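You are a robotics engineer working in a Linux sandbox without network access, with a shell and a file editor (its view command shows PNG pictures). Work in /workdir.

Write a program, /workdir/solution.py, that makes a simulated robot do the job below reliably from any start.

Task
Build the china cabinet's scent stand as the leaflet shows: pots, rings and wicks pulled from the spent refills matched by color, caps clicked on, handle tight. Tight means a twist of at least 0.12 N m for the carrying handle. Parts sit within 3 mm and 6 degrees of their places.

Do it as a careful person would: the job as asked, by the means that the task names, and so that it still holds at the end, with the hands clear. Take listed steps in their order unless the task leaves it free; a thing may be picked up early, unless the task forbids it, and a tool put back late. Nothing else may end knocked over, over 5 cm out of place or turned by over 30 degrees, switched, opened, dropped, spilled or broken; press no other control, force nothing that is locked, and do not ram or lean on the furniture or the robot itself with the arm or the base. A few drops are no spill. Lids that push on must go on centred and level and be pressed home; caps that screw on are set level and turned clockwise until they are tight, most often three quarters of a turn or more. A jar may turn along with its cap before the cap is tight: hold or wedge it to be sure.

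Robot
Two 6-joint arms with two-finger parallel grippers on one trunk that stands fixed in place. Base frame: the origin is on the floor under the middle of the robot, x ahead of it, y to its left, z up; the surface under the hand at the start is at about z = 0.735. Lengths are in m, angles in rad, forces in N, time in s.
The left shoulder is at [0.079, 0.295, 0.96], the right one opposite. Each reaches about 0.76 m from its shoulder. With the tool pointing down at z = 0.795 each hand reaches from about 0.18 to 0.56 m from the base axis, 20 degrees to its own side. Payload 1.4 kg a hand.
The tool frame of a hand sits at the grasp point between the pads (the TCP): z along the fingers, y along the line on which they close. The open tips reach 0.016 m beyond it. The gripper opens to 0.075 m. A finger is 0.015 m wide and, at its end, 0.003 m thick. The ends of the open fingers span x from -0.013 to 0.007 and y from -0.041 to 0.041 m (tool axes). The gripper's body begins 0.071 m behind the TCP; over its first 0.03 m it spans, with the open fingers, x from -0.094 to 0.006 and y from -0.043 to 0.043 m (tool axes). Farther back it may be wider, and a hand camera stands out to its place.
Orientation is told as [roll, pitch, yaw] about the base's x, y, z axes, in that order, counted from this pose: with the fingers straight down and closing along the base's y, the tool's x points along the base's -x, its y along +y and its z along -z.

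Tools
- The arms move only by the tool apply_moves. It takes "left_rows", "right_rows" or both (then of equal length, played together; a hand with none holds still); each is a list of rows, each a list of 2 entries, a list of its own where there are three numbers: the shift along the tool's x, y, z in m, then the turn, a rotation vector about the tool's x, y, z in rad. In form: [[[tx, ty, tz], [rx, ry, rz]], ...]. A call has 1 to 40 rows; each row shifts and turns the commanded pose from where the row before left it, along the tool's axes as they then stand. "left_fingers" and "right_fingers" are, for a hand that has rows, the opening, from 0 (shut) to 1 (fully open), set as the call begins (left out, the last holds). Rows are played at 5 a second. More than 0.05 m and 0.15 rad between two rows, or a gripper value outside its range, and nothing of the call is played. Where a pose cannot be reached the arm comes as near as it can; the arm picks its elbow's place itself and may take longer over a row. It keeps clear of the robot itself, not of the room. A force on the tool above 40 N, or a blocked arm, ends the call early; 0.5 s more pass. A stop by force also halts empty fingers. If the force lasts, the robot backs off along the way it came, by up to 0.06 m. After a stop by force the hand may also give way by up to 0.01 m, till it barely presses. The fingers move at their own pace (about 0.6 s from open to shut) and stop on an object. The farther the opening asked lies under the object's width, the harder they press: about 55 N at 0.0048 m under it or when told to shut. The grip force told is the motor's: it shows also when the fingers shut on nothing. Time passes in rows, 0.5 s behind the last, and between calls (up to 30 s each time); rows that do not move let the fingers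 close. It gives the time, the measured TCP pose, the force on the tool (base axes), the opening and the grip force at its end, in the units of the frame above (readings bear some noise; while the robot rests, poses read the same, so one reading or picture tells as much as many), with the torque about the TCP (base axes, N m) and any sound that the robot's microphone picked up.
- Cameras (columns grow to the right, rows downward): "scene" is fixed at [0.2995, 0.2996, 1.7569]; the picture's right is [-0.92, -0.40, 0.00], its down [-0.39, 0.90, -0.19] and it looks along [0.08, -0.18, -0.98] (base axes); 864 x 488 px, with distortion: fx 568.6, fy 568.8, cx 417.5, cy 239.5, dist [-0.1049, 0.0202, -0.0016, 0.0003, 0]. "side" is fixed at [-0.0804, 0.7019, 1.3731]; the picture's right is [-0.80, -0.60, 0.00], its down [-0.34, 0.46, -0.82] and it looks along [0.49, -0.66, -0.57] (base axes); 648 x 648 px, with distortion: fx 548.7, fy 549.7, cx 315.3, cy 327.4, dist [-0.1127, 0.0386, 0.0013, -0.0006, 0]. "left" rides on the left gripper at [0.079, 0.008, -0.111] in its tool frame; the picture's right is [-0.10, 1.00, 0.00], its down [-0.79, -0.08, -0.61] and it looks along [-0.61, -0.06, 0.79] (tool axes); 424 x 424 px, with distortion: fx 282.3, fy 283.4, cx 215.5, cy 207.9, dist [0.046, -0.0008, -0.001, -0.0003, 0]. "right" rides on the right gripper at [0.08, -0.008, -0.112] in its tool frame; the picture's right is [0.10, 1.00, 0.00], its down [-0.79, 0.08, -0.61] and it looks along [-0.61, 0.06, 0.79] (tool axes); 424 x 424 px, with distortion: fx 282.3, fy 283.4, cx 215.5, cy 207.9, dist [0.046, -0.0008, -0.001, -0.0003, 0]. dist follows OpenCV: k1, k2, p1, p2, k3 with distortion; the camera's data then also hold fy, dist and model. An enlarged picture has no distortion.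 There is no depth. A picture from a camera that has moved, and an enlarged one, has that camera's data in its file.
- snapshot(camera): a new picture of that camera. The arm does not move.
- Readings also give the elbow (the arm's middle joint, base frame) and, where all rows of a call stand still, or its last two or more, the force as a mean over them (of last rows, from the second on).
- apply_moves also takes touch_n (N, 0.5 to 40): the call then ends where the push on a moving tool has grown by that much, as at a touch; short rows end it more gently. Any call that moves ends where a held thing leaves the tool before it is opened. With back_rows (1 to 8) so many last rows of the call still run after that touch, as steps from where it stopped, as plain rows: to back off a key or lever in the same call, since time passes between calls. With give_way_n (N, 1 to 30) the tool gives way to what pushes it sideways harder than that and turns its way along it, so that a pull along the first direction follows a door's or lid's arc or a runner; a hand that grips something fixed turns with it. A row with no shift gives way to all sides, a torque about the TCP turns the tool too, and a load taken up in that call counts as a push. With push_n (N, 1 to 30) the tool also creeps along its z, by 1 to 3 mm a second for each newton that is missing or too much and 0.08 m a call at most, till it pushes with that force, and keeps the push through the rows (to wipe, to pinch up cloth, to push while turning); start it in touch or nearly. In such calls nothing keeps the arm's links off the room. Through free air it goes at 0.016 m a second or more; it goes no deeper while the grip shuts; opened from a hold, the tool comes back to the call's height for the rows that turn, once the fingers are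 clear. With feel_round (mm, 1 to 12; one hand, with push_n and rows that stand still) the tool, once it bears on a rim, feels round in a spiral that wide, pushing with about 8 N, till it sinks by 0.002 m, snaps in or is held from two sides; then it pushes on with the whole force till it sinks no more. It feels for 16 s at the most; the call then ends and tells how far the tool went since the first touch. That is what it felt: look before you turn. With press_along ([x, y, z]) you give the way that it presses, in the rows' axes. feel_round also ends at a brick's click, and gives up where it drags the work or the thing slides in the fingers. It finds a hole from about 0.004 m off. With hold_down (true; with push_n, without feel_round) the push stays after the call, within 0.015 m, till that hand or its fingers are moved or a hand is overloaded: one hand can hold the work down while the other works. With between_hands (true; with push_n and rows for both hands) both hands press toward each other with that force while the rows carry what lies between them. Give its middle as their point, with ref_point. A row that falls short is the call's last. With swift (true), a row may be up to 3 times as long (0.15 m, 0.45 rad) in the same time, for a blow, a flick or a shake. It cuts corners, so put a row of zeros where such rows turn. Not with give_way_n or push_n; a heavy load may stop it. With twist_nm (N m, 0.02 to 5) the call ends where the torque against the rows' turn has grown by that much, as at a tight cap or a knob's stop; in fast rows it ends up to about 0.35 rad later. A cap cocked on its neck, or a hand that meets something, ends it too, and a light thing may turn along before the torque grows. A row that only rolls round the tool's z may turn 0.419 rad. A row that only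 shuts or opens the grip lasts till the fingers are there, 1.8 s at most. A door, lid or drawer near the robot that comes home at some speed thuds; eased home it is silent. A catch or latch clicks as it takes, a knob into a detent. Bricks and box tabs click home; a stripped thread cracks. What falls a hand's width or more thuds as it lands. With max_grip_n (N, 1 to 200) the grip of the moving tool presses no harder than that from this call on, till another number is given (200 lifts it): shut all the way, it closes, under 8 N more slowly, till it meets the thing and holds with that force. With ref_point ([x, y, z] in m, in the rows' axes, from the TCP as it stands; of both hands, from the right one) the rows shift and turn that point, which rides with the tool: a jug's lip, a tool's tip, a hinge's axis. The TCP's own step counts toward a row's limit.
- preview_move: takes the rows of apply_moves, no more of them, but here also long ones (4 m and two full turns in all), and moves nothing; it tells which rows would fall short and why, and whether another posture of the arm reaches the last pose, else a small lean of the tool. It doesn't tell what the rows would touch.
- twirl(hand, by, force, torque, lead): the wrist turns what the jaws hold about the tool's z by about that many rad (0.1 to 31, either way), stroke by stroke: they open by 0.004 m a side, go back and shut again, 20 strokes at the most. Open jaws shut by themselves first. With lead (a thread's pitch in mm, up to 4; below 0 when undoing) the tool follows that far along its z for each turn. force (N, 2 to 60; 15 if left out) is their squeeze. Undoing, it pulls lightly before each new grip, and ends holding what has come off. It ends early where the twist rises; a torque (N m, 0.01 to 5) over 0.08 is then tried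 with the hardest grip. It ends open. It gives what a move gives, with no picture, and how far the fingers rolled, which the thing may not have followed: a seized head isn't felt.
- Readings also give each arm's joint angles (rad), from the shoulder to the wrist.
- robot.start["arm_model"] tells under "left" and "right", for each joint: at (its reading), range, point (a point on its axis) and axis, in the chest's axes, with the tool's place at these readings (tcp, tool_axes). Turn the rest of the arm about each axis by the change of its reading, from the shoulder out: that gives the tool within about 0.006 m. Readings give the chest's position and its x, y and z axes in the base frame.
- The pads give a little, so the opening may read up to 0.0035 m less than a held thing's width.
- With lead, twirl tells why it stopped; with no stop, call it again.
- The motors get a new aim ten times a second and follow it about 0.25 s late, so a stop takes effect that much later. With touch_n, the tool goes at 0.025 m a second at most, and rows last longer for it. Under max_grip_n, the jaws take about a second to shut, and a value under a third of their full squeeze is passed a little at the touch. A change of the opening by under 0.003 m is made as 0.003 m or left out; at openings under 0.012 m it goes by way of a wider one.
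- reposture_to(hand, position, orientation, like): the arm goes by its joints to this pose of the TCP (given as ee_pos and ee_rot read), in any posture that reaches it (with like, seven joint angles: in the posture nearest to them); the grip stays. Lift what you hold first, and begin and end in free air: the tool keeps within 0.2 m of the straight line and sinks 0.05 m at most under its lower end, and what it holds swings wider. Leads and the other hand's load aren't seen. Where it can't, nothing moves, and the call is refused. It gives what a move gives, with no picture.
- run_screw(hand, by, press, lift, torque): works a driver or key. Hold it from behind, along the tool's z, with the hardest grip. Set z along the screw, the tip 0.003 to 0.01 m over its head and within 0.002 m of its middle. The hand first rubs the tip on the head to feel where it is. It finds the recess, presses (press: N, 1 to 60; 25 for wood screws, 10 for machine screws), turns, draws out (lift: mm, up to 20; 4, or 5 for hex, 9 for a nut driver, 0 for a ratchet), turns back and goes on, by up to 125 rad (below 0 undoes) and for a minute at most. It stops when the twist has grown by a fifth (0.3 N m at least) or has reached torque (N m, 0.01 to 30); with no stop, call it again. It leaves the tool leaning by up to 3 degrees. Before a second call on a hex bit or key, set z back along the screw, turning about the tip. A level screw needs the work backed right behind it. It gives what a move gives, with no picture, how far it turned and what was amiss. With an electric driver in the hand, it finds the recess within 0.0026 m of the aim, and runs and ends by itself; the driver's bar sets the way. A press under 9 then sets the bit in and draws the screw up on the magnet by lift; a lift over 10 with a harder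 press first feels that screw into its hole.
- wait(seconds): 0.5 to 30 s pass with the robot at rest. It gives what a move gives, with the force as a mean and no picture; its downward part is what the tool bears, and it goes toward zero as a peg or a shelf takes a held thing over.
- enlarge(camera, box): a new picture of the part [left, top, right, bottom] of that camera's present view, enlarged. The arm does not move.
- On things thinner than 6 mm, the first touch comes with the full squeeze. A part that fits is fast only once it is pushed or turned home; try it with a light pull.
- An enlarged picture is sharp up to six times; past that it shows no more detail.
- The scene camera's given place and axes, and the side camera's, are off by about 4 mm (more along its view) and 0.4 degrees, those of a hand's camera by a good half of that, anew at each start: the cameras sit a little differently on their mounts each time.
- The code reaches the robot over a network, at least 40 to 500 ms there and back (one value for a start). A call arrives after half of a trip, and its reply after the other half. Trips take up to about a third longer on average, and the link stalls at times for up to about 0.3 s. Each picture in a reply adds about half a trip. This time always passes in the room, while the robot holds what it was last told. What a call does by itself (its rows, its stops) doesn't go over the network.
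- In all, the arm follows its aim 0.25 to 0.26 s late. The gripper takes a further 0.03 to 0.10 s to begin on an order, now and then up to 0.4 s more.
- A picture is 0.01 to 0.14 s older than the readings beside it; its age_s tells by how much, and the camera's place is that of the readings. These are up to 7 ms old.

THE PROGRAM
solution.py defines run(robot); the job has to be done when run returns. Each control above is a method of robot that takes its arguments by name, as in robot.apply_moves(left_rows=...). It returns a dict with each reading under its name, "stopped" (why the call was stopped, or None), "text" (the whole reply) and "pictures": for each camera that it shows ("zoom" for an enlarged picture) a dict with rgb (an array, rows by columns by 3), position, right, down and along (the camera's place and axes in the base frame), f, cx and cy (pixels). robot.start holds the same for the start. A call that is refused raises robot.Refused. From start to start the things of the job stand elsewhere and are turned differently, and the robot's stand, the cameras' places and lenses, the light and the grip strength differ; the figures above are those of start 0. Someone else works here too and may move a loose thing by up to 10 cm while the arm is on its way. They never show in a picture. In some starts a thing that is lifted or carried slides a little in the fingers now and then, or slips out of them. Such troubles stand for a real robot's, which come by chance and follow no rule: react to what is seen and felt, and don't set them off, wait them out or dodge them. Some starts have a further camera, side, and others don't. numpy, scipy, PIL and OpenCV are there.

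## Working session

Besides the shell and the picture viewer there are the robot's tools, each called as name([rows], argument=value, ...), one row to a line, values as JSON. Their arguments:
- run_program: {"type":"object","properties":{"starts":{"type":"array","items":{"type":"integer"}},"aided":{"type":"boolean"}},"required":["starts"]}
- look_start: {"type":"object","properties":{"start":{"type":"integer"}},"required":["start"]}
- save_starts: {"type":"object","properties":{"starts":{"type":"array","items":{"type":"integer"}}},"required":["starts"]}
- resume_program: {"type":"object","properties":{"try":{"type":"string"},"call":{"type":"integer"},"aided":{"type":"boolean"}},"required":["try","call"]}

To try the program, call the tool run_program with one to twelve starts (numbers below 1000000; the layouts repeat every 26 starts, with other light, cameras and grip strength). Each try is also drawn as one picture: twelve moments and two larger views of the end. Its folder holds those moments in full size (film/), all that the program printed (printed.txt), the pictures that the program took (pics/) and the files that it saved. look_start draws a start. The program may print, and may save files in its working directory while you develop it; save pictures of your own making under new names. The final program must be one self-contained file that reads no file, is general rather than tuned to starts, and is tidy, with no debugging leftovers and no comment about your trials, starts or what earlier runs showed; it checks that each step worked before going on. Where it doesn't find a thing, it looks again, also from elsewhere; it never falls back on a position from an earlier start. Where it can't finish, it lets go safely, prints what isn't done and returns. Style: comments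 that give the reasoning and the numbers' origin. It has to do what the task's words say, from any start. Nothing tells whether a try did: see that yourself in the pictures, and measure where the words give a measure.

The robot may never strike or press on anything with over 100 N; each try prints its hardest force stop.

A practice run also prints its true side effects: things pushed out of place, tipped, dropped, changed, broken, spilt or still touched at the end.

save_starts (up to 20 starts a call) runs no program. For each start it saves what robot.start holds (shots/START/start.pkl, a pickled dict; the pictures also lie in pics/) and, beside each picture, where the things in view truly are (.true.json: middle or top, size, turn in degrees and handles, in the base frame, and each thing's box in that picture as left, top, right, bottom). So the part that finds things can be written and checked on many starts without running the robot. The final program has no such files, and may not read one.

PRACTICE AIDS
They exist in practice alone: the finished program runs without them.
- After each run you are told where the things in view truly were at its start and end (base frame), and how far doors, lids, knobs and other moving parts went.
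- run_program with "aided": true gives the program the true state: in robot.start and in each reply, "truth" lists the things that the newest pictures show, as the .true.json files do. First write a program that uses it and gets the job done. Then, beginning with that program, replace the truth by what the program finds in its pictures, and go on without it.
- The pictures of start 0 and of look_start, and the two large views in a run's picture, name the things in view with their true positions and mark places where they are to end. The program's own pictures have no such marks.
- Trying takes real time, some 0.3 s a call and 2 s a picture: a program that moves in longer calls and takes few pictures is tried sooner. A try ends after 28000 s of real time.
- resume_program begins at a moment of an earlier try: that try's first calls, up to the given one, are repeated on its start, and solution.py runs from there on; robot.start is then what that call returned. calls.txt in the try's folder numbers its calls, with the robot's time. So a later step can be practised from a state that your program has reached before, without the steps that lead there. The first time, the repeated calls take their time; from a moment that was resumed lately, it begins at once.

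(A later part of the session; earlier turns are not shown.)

```bash
cd /workdir; cat src/g_job.py
```

```text
# -------------------------------------------------------------------- the job

# Heights of a part's foot: the wick's over the refill's and the pot's, the cap's on the pot's
# shoulder, and the handle's over the plate before it is turned.
WICK_IN_REFILL, WICK_IN_POT, CAP_ON_POT, HANDLE_ON_STUD = 0.005, 0.008, 0.0513, 0.007
SIDE_GRIP = Pose(UP * 0.018, hand_down(np.pi, np.pi / 2))  # the helping hand on a refill's body
BODY_WIDTH = 0.0414
ORDER = ("yellow", "purple", "red", "green")  # the far rings first, so that no hand reaches over a part
TIGHT, HANDLE_OPENING = 0.12, 0.046
# The lean that suits each part's seat best, and the most it may have. At 10 degrees the push on
# a cap passes through the wrist's soft joint instead of bending it.
SEAT_LEANS = {POT: (17, 52), REFILL: (23, 52), WICK: (23, 52), BOTTLE: (20, 52), CAP: (10, 33), HANDLE: (20, 52)}


class Job:
    def __init__(self, robot):
        self.arms = Arm(robot, "left"), Arm(robot, "right")
        self.arms[0].other, self.arms[1].other = self.arms[::-1]
        self.robot, self.room = robot, Room()
        self.eyes = Eyes(robot, self.room, self.arms)
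        self.stale = True  # whether things may have moved since the last survey
        self.trying = None  # the tool's pose for the grasp or the seat that is under way
        note('job', self)

    # ---- getting about

    def travel(self, arm, target, opening=None):
        goal = arm.joints_for(target) if isinstance(target, Pose) else target
        if goal is None:
            raise Trouble(f"out of the {arm.name} arm's reach")
        if opening is not None and abs(opening - arm.width) > 0.004:
            arm.grip(opening)
        way = Space(self.room, arm).route(arm.q, goal, arm.width, arm.load)
        if way is None:
            raise Trouble(f"no clear way for the {arm.name} arm")
        arm.follow(way, 0.75 if arm.thing else 1)

    def park(self, arm):
        """Out of the way; what the hand holds stays as upright as it is."""
        if not arm.parked:
            pitch = np.clip(arm.q[1:4].sum() - arm.rest[1:3].sum(), Q_LOW[3], Q_HIGH[3])
            self.travel(arm, np.r_[arm.rest[:3], pitch, arm.q[4:]] if arm.thing else arm.rest)

    def viewpoint(self, arm, target, yaw, lean, back, height):
        """Takes the open hand over a point, as near to it as the arm reaches."""
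        self.park(arm.other)
        out = np.arctan2(*(target - arm.base)[[1, 0]])
        R = turn(heading(out + np.pi / 2) * -lean) @ hand_down(out + yaw)
        places = [Pose(target - heading(out) * (back + more) + UP * height, R) for more in np.arange(0, 0.4, 0.02)]
        self.travel(arm, next((p for p in places if arm.joints_for(p, 0.03) is not None), places[0]), FULL_OPENING)

    def calibrate(self, arm):
        """Six looks at the bare stand, with the wrist turned differently each time."""
        stand, views, found = self.room.stand, [], 0
        for yaw, lean, back in ((0, 0.15, 0.06), (0.9, 0, 0.09), (1.5, 0.1, 0.1), (0, 0.55, 0.12), (-0.9, 0, 0.09),
                                (-1.5, 0.1, 0.1)):
            self.viewpoint(arm, stand.p, yaw, lean, back, 0.17)
            views.append(arm.look())
            if len(views) in (1, 3):
                arm.find_fingers(views)
            found += arm.locate(views[-1], stand_edges, stand, start=lambda v, p: ring_shift(v, stand, p)) is not None
        note('cal', arm, found, views)
        if found < 4:
            raise Trouble(f"the {arm.name} hand's camera does not find the stand")
        arm.grey = self.eyes.mat_grey(views[0])

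    def survey(self):
        """Finds all loose things anew, with the arms out of the scene camera's view."""
        room = self.room
        for arm in self.arms:
            if room.leaflet:
                self.park(arm)
            elif not arm.parked:  # the hands start well above everything and go up and out from there
                arm.follow(np.linspace(arm.q, arm.rest, 30))
        top = self.eyes.overview()
        if room.leaflet:
            self.eyes.check_stand(top)
        else:
            self.eyes.find_fixtures(top)
        room.missing += [t for t in room.loose if not t.perched]
        room.loose = [t for t in room.loose if t.perched]
        self.eyes.find_parts(top)
        if room.missing:
            self.eyes.find_parts(self.eyes.overview())
        self.stale = False
        note('survey', self)

    def seek(self, solid, colour=None):
        """The loose things of a kind; if the scene camera shows none, the hands go looking."""
        def found():
            return [t for t in self.room.loose if t.solid is solid and colour in (None, t.colour)]

        for arm, y in product(self.arms, (0.05, 0.3)):
            if not found() and not arm.thing:
                self.viewpoint(arm, self.room.mat([0, arm.side * y, 0]), 0, -0.3, 0.05, 0.25)
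                self.eyes.find_parts(from_above(arm.look()))
        if not found():
            raise Trouble(f"the {Thing(solid, None, colour)} is nowhere to be seen")
        return found()

    # ---- taking and setting down

    def fetch(self, things, seat, errand, under=()):
        """Takes the handiest of these things, for its seat or for a move toward it."""
        best, most = np.array(SEAT_LEANS[things[0].solid]) * DEG
        leans = [(4 * (lean - best) ** 2, lean) for lean in LEANS if abs(lean) <= most]
        for thing in sorted(things, key=lambda t: min(norm(t.middle - arm.base) for arm in self.arms) - t.upright):
            move = Planner(self.room, self.arms, thing, under).first_move(seat, leans)
            if move:
                way, tool = move
                note('plan', self, thing, way, tool)
                return self.pick(way.arm, thing, tool, errand if way.rest is None else partial(self.set_down, rest=way.rest))
        raise Trouble(f"the {things[0]} is out of reach")

    def pick(self, arm, thing, tool, errand):
        """Takes a thing from the table, unless a close look calls for another plan."""
        expected, self.trying = copy.copy(thing), tool
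        perched, thing.perched = thing.perched, False
        width, opening = widths_for(thing.solid, thing.pose.inv() @ tool)
        self.park(arm.other)
        self.travel(arm, tool.back(STAND_OFF), opening)
        self.eyes.inspect(arm, thing)
        self.eyes.check_colour(thing)
        twist = np.r_[thing.middle - expected.middle, ZERO]
        if not thing.upright:
            twist[3:] = turn_of(swing(flat(expected.pose.z), flat(thing.pose.z)))
        tool = tool.moved(twist, expected.middle)
        options = [(10 * abs(spin) + 500 * less, tool.moved(np.r_[ZERO, UP * spin], tool.p).back(less))
                   for spin in span(8 * DEG, 4 * DEG) for less in (0, 0.003)]
        _, tool = plan_pick(Space(self.room, arm, [thing]), options, opening)
        if tool is None or thing.colour != expected.colour:
            note('replan', thing, tool is None, norm(twist[3:]))
            self.room.shunned.append(self.trying)
            return
        self.close_in(arm, tool + UP * -0.003 * (thing.solid is WICK and not perched))  # for a wick the tips brush the ground
        self.stale = True
        self.clasp(arm, thing, errand, GRIPS[thing.solid][1], width)
        self.room.loose.remove(thing)
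        if thing.solid is REFILL and not thing.home:
            thing.home = Pose(thing.pose.p, swing(thing.pose.z, UP) @ thing.pose.R)
        arm.shift(UP * (ENTRY[thing.solid][1] if perched else LIFT), 0.012)

    @staticmethod
    def close_in(arm, tool):
        arm.go(tool.back(0.025))
        arm.go(tool, 0.01)
        arm.settle(tool, 1.0 * MM, tries=3)

    def clasp(self, arm, thing, errand, least, most):
        held = arm.pose.inv() @ thing.pose
        arm.grip(0)
        note('clasp', self, arm, thing, held)
        if not least - 0.004 < arm.width < most + 0.004:
            raise Trouble(f"the fingers shut to {arm.width / MM:.1f} mm on the {thing}")
        if arm.width < least + 0.002:  # the pads have brought its axis midway between them
            at = held.inv().p[2] * UP
            R = swing(held.z, held.z * [1, 0, 1]) @ held.R
            held = Pose(held(at) * [1, 0, 1] - R @ at, R)
        arm.thing, arm.held, arm.errand, arm.setbacks = thing, held, errand, 0

    def let_go(self, arm, more=0.013):
        arm.thing, self.stale = None, True
        arm.grip(arm.width + more)
        arm.shift(-STAND_OFF * arm.pose.z, 0.015)

    def set_down(self, arm, rest):
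        """Carries the tool to `rest` and there sets the held thing on the ground."""
        thing = arm.thing
        self.park(arm.other)
        self.travel(arm, rest + UP * 0.03)
        if (rest @ arm.held).z[2] > 0.9:
            self.eyes.in_hand(arm)
            level = rest.moved(np.r_[ZERO, turn_of(swing((rest @ arm.held).z, UP))], rest.p)
            if plan_place(Space(self.room, arm), [(0, level + UP * 0.002)], *arm.load)[1]:
                rest = level
        skin = (rest @ arm.held)(thing.solid.skin)
        rest = rest + UP * (self.room.ground(skin) - skin[:, 2]).max()
        arm.go(rest + UP * 0.008, 0.01)
        arm.go(rest + UP * -0.003, 0.004)
        thing.pose = rest @ arm.held + flat(arm.pose.p - rest.p)
        self.room.loose.append(thing)
        self.let_go(arm)
        note('down', self, arm, thing)

    def put_aside(self, arm):
        """Sets the held thing down on any free spot: standing, or else the way it hangs."""
        thing, planner = arm.thing, Planner(self.room, self.arms, arm.thing)
        hanging = Pose(R=(arm.pose @ arm.held).R)
        hanging = hanging + -(flat(hanging.z) * thing.solid.height / 2 + UP * hanging(thing.solid.skin)[:, 2].min())
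        level = lying(thing.solid, ZERO, 0, thing.solid.height / 2)
        level = [level.spun(spin) for spin in SPINS if abs((level.spun(spin) @ arm.held.inv()).R[2, 1]) < 0.12]
        for poses in ([Pose()] * (thing.solid is not WICK), level, [hanging]):
            def there(spot):
                options = [option for pose in poses for option in round_axis(Pose(spot), pose @ arm.held.inv())]
                return plan_place(planner.spaces[arm], options, *arm.load)

            _, rest = cheapest(planner.spots(arm), there, 2)
            if rest:
                return self.set_down(arm, rest)
        raise Trouble(f"no room to set the {thing} down")

    # ---- putting a part on the stand

    def insert(self, arm, seat, under=(), spins=SPINS, slants=(0,)):
        """Lowers the held part on to its seat. Where it stops on the rim instead, it is lifted and
        tried a little nearer or farther, the direction that one camera judges worst."""
        entry, hover = ENTRY[arm.thing.solid]
        self.park(arm.other)
        options = [(12 * abs(slant), tool.moved(np.r_[ZERO, slant * tool.R[:, 1]], seat(UP * 0.85 * entry)))
                   for _, tool in round_axis(seat, arm.held.inv(), spins) for slant in slants]
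        _, tool = plan_place(Space(self.room, arm, under), options, *arm.load, hover)
        if tool is None:
            raise Trouble(f"held like this, the {arm.thing} can't be brought to its place")
        seat, self.trying = tool @ arm.held, tool
        self.travel(arm, tool + hover * seat.z)
        self.eyes.sight_stand(arm)
        for offset in np.array([0, 0, 2, -2, 4, -4]) * MM:
            if not self.eyes.in_hand(arm):
                raise Trouble(f"the {arm.thing} has shifted in the fingers")
            aim = seat + offset * unit(flat(tool.R[:, 0]))
            above = aim.back(-entry - 0.005) @ arm.held.inv()
            arm.go(above, 0.01)
            self.eyes.sight_stand(arm)
            arm.settle(above, point=arm.held.p)
            note('above', self, arm, aim)
            height = self.lower(arm, aim, entry - np.array([0, 4, 8, 13]) * MM)
            note('lowered', self, arm, aim, height)
            if height < entry - 4 * MM:
                return aim
            arm.shift(UP * 0.02, 0.01)
        raise Trouble(f"the {arm.thing} does not go in")

    @staticmethod
    def lower(arm, seat, heights):
        """Lowers the held part's foot step by step down the seat's axis; tells how high it stays."""
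        def foot():
            return seat.inv()(arm.pose(arm.held.p))

        level = foot()[2]
        for height in heights:
            arm.shift(seat.R @ (UP * (height - level) - 0.5 * flat(foot())), 0.006)
            level = height
        return foot()[2]

    def leave(self, arm, seat):
        arm.thing.pose = seat
        self.room.built.append(arm.thing)
        self.let_go(arm)

    def check_seated(self, arm, thing):
        """Looks from outside whether a part that was let go sits home."""
        seat = thing.pose
        self.eyes.sight_stand(arm)
        self.room.built.remove(thing)
        self.room.loose.append(thing)
        thing.perched = True
        self.eyes.inspect(arm, thing, 3 * DEG)
        note('left', self, arm, thing, seat)
        if norm((thing.middle - seat(UP * thing.solid.height / 2)) * [1, 1, 0.8]) > 0.004:
            raise Trouble(f"the {thing} does not sit home")
        thing.pose, thing.perched = seat, False
        self.room.loose.remove(thing)
        self.room.built.append(thing)

    def seat_pot(self, arm):
        pot, seat = arm.thing, self.room.ring(arm.thing.colour)
        self.insert(arm, seat)
        self.leave(arm, seat)
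        self.check_seated(arm, pot)

    def insert_wick(self, arm):
        wick, pot = arm.thing, self.room.placed(POT, arm.thing.colour)
        seat = pot.pose + UP * WICK_IN_POT
        # The mouth leaves it 4 mm each way, so at need it goes in on a slant and drops the rest of the way.
        aim = self.insert(arm, seat, [pot], slants=span(12 * DEG, 6 * DEG))
        self.lower(arm, aim, np.array([28, 16, 6][:1 if angle_between(aim.z, UP) > 3 * DEG else 3]) * MM)
        self.leave(arm, seat)
        self.check_seated(arm, wick)

    def cap_pot(self, arm):
        colour = next(c for c in ORDER if not self.room.placed(CAP, c))
        under = [self.room.placed(solid, colour) for solid in (POT, WICK)]
        seat, arm.heard = under[0].pose + UP * CAP_ON_POT, ""
        self.insert(arm, seat, under)
        if not self.press(arm):
            raise Trouble("the cap does not click")
        arm.thing.colour = colour
        self.leave(arm, seat)

    def press(self, arm):
        """Presses the held cap down, harder each time, until it is heard to snap on."""
        rest = arm.aim
        for force in np.arange(8, 37, 4.0):
            if "snap" in arm.heard:
                break
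            try:
                arm.play(arm.line(arm.straining(rest, -UP * force, arm.held.p), 0.008))
            except Trouble:  # the arm gives no more
                break
            finally:
                note('press', self, arm, force, arm.reply["text"])
        arm.play(arm.line(rest, 0.012))
        return "snap" in arm.heard

    # ---- the wicks: one hand lifts the refill by its wick, the other holds the bottle against the pull

    def plan_meeting(self, arm, held):
        """Where the helper holds the bottle's body, level from the far side, while the other
        hand has it from above. Leaning the bottle a little spares both wrists."""
        spaces, options = {a: Space(self.room, a, other=False) for a in self.arms}, []
        facing = held.inv().R[:, 1]
        for x, y, z, yaw, tilt in product((0.3, 0.35, 0.4), (-0.08, 0, 0.08), (0.88, 0.91, 0.94), (75, 90, 105), (0, 15, 30)):
            bottle = Pose([x, y, z], turn(UP * -arm.side * yaw * DEG) @ turn([0, -tilt * DEG, 0]))
            mine = bottle.spun(np.pi / 2 - np.arctan2(facing[1], facing[0])) @ held.inv()
            theirs = bottle @ SIDE_GRIP
            stations = [(arm, mine, 0.04, (REFILL, held)), (arm, mine + 0.085 * bottle.z, 0.04, None),
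                        (arm.other, theirs, 0.065, None), (arm.other, theirs.back(STAND_OFF), 0.065, None)]
            postures = [a.joints_for(tool, 0.05) for a, tool, _, _ in stations]
            if all(q is not None for q in postures):
                options.append((sum(map(awkwardness, postures)) / 2 + (tilt * DEG) ** 2, (postures, stations)))

        def surcharge(item):
            gap = min(spaces[s[0]].gap(q, *s[1:]) for q, s in zip(*item))
            return narrowness(gap - 0.015), (item[1][0][1], item[1][2][1])

        _, meeting = cheapest(options, surcharge)
        if meeting is None:
            raise Trouble("the hands have no room to meet")
        return meeting

    def pull_wick(self, arm):
        refill, helper = arm.thing, arm.other
        self.park(helper)
        self.eyes.in_hand(arm)
        mine, theirs = self.plan_meeting(arm, arm.held)
        side_grip = (mine @ arm.held).inv() @ theirs
        self.travel(arm, mine)
        self.eyes.in_hand(arm)
        refill.pose = expected = arm.pose @ arm.held
        self.travel(helper, (expected @ side_grip).back(STAND_OFF), 0.068)
        self.eyes.inspect(helper, refill, 2 * DEG)
        refill.pose = expected + (refill.pose(side_grip.p) - expected(side_grip.p))
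        self.close_in(helper, refill.pose @ side_grip)
        errand = partial(self.take_back, meeting=helper.q, grip=arm.held.inv())
        self.clasp(helper, refill, errand, BODY_WIDTH, BODY_WIDTH)
        start, arm.heard = arm.pose.p, ""
        try:
            arm.shift(0.085 * refill.pose.z, 0.006)
        finally:
            note('pull', self, arm, arm.reply["text"])
            if "pop" in arm.heard or not (arm.lost or helper.lost or norm(arm.pose.p - start) < 0.06):
                refill.solid = BOTTLE
                arm.thing, arm.errand = Thing(WICK, refill.pose, refill.colour), self.insert_wick
                arm.held = arm.held @ Pose(UP * WICK_IN_REFILL)

    def take_back(self, helper, meeting, grip):
        """The helper's level hold can't set the bottle down, so the other hand takes it by its top."""
        bottle, arm = helper.thing, helper.other
        grip, width = Pose(UP * GRIPS[bottle.solid][0], grip.R), GRIPS[bottle.solid][1]
        there = helper.true_at(meeting) @ helper.held @ grip
        self.travel(arm, there.back(STAND_OFF) + UP * 0.02, widths_for(bottle.solid, grip)[1])
        self.travel(helper, meeting)
        self.eyes.in_hand(helper)
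        bottle.pose = expected = helper.pose @ helper.held
        arm.go((expected @ grip).back(STAND_OFF))
        self.eyes.inspect(arm, bottle, 4 * DEG)
        self.close_in(arm, bottle.pose @ grip)
        self.clasp(arm, bottle, self.put_back if bottle.solid is BOTTLE else self.pull_wick, width, width)
        self.let_go(helper, 0.025)

    def put_back(self, arm):
        """Stands a refill where and how it stood, or as nearly so as there is room for."""
        self.park(arm.other)
        options = [(min(20 * spin ** 2, 20) + 100 * norm(shift), (arm.thing.home + shift).spun(spin) @ arm.held.inv())
                   for spin in span(np.pi, 8 * DEG) for shift in [ZERO, *(0.025 * spokes(6))]]
        _, rest = plan_place(Space(self.room, arm), options, *arm.load)
        if rest is None:
            return self.put_aside(arm)
        self.set_down(arm, rest)

    # ---- the handle

    def plan_stroke(self, arm, held, seat):
        """The longest clockwise turn that the arm can give the handle, as spins from first to last."""
        space, spins = Space(self.room, arm, [self.room.placed(HANDLE)], other=False), np.arange(360, -360, -6) * DEG
        tools = [seat.spun(spin) @ held.inv() for spin in spins[:60]]
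        postures = [arm.joints_for(tool, 0.08) for tool in tools]
        free = [q is not None and space.gap(q, tool, HANDLE_OPENING) > 0.004 for q, tool in zip(postures, tools)] * 2
        runs = [(next((n for n in range(36) if not free[i + n]), 36), i) for i in range(60)]
        length, first = max(runs)
        return spins[first:first + length]

    def start_handle(self, arm):
        """Sets the handle on the stud. From then on it is never lifted: the stand would come along."""
        seat = self.room.stand + UP * HANDLE_ON_STUD
        spins = self.plan_stroke(arm, arm.held, seat)
        if len(spins) < 8:
            raise Trouble("no room to turn the handle")
        self.insert(arm, seat, spins=spins[:4])
        arm.thing.pose = seat
        self.room.built.append(arm.thing)
        arm.thing = None
        self.screw(arm, arm.held.inv(), spins)

    def resume_handle(self):
        """Takes hold of the handle where it stands on the stud."""
        seat = self.room.placed(HANDLE).pose
        grips = [grip_pose(HANDLE, lean) for lean in LEANS[1:7]]
        spins, arm, grip = max(((self.plan_stroke(arm, grip.inv(), seat), arm, grip) for arm in self.arms for grip in grips),
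                               key=lambda plan: min(len(plan[0]), 25) + 5 * plan[2].z[2] ** 2)
        if len(spins) < 8:
            raise Trouble("no room to turn the handle")
        tool = seat.spun(spins[len(spins) // 2]) @ grip
        self.park(arm.other)
        self.travel(arm, tool.back(STAND_OFF), HANDLE_OPENING)
        self.eyes.sight_stand(arm)
        self.close_in(arm, tool)
        self.regrip_handle(arm)
        self.screw(arm, grip, spins)

    @staticmethod
    def regrip_handle(arm):
        arm.grip(0)
        if abs(arm.width - GRIPS[HANDLE][1]) > 0.004:
            raise Trouble("the fingers miss the handle")

    def screw(self, arm, grip, spins):
        """Turns the handle stroke by stroke, until it twice stops a twist well over the one asked for."""
        seat, turned, stops = self.room.placed(HANDLE).pose, 0.0, 0

        def spin_now():
            R = seat.R.T @ (arm.pose @ grip.inv()).R
            return spins.mean() + (np.arctan2(R[1, 0], R[0, 0]) - spins.mean() + np.pi) % (2 * np.pi) - np.pi

        def reading(spin):
            q = arm.joints_for(seat.spun(spin) @ grip, -0.1)
            if q is None:
                raise Trouble("the handle is out of reach")
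            return forward(arm.base, q)[0]

        def aims(last, step, rise):
            first = spin_now()
            return [reading(spin) + offset + UP * (rise - min(turned / (2 * np.pi), 4) * MM)  # 4 turns of 1 mm
                    for spin in np.linspace(first, last, int(abs(first - last) / step) + 2)[1:]]

        offset = arm.aim.p - reading(spin_now()).p  # with the few newtons down that keep the thread engaged
        while turned < 14 * np.pi:
            first = spin_now()
            try:
                # Slowly toward the end, as the arm runs on for a quarter of a second after a stop.
                arm.play(aims(spins[-1], 0.125 if turned < 6 * np.pi else 0.06, 0), twist_nm=TIGHT * (1.6 + 0.4 * stops))
                stops = 0
            except Trouble as stop:
                if "torque" not in str(stop):
                    raise
                stops = 1 if first - spin_now() > 0.6 else stops + 1
            turned += first - spin_now()
            note('stroke', self, arm, turned, stops)
            if stops == 2:
                self.room.tight = True
                return self.let_go(arm)
            arm.grip(HANDLE_OPENING)
            arm.play(aims(spins[0], 0.135, 0.004))
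            self.regrip_handle(arm)
        raise Trouble("the handle does not come tight")

    # ---- the order of work

    def undone(self):
        """The steps that are still open, in the leaflet's order; a refill that has fallen or strayed comes first."""
        room = self.room
        steps = [(solid, colour) for solid in (POT, WICK, CAP) for colour in ORDER]
        strays = [(BOTTLE, t.colour) for t in room.loose if t.solid is BOTTLE and not (t.upright and norm(t.pose.p - t.home.p) < 0.04)]
        return strays + [step for step in steps if not room.placed(*step)] + [(HANDLE, None)] * (not room.tight)

    def busy(self):
        """The arms that hold something; a wick goes first, as its hand has to take the bottle back."""
        return sorted((arm for arm in self.arms if arm.thing), key=lambda arm: arm.thing.solid is not WICK)

    def advance(self):
        """Does the next piece of work; False when there is none."""
        room = self.room
        for arm in self.busy():
            arm.errand(arm)
            return True
        if self.stale:
            self.survey()
        for arm in self.arms:
            if arm.grey is None:
                self.calibrate(arm)
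        if not self.undone():
            return False
        solid, colour = self.undone()[0]
        pot, wick = room.placed(POT, colour), room.placed(WICK, colour)
        if solid is BOTTLE:
            self.fetch(self.seek(BOTTLE, colour), self.seek(BOTTLE, colour)[0].home, self.put_back)
        elif solid is POT:
            self.fetch(self.seek(POT, colour), room.ring(colour), self.seat_pot)
        elif solid is WICK and any(t.solid is WICK and t.colour == colour for t in room.loose + room.missing):
            self.fetch(self.seek(WICK, colour), pot.pose + UP * WICK_IN_POT, self.insert_wick, [pot])
        elif solid is WICK:
            self.fetch(self.seek(REFILL, colour), pot.pose, self.pull_wick, [pot])
        elif solid is CAP:
            self.fetch(self.seek(CAP), pot.pose + UP * CAP_ON_POT, self.cap_pot, [pot, wick])
        elif room.placed(HANDLE):
            self.resume_handle()
        else:
            self.fetch(self.seek(HANDLE), room.stand + UP * HANDLE_ON_STUD, self.start_handle)
        return True

    def recover(self):
        """Gets the hands clear after a setback and looks what has moved. What is still held gets
        one more chance in that grip; then it is set down, to be taken anew."""
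        self.stale = True
        self.room.shunned += [self.trying] if self.trying else []
        self.arms[0].call("wait", seconds=0.5)
        for arm in self.arms:
            thing, lost = arm.thing, arm.lost
            if lost or thing and thing is arm.other.thing and not arm.other.lost and arm.width > arm.other.width:
                arm.thing = None
            if lost and arm.other.thing is not thing:
                thing.pose = arm.pose @ arm.held
                self.room.missing.append(thing)
        for arm in sorted(self.arms, key=lambda arm: arm.thing is not None):
            if not arm.parked:
                self.withdraw(arm)
        for arm in self.busy()[:1]:
            arm.setbacks += 1
            if arm.setbacks > (3 if arm.thing.solid in (WICK, BOTTLE) else 1):  # these two are awkward to take anew
                arm.errand = self.put_back if arm.thing.solid is REFILL and arm.setbacks == 2 else self.put_aside
        self.survey()

    @staticmethod
    def withdraw(arm):
        """An empty hand opens and backs out; a full one goes straight up."""
        steps = [0.02 * UP] * 3
        if not arm.thing:
            arm.grip(min(arm.width + 0.015, FULL_OPENING) if arm.width > 0.002 else 0.04)
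            steps = [-0.05 * arm.pose.z, 0.05 * UP]
        for step in steps:
            if arm.joints_for(arm.pose + step, 0.02) is not None:
                arm.shift(step)

    def give_up(self):
        """Sets down what the hands still hold and gets them clear."""
        for arm in self.arms:
            for errand in (self.put_back, self.put_aside):
                with suppress(Trouble):
                    if arm.thing and (arm.thing.home or errand == self.put_aside):
                        errand(arm)
            with suppress(Trouble):
                self.park(arm)


def run(robot):
    job, fewest, tries = Job(robot), np.inf, 0
    while tries < 20:  # a step takes two to eight pieces of work if all goes well
        tries += 1
        try:
            if not job.advance():
                print("The scent stand is built.")
                return
        except Trouble as trouble:
            print(f"Setback: {trouble}.")
            tries += 1
            try:
                job.recover()
            except Trouble as trouble:
                print(f"Setback: {trouble}.")
        if len(job.undone()) < fewest:
            fewest, tries, job.room.shunned = len(job.undone()), 0, []
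    job.give_up()
    print("Not done:", ", ".join(str(Thing(solid, None, colour)) for solid, colour in job.undone()))
```

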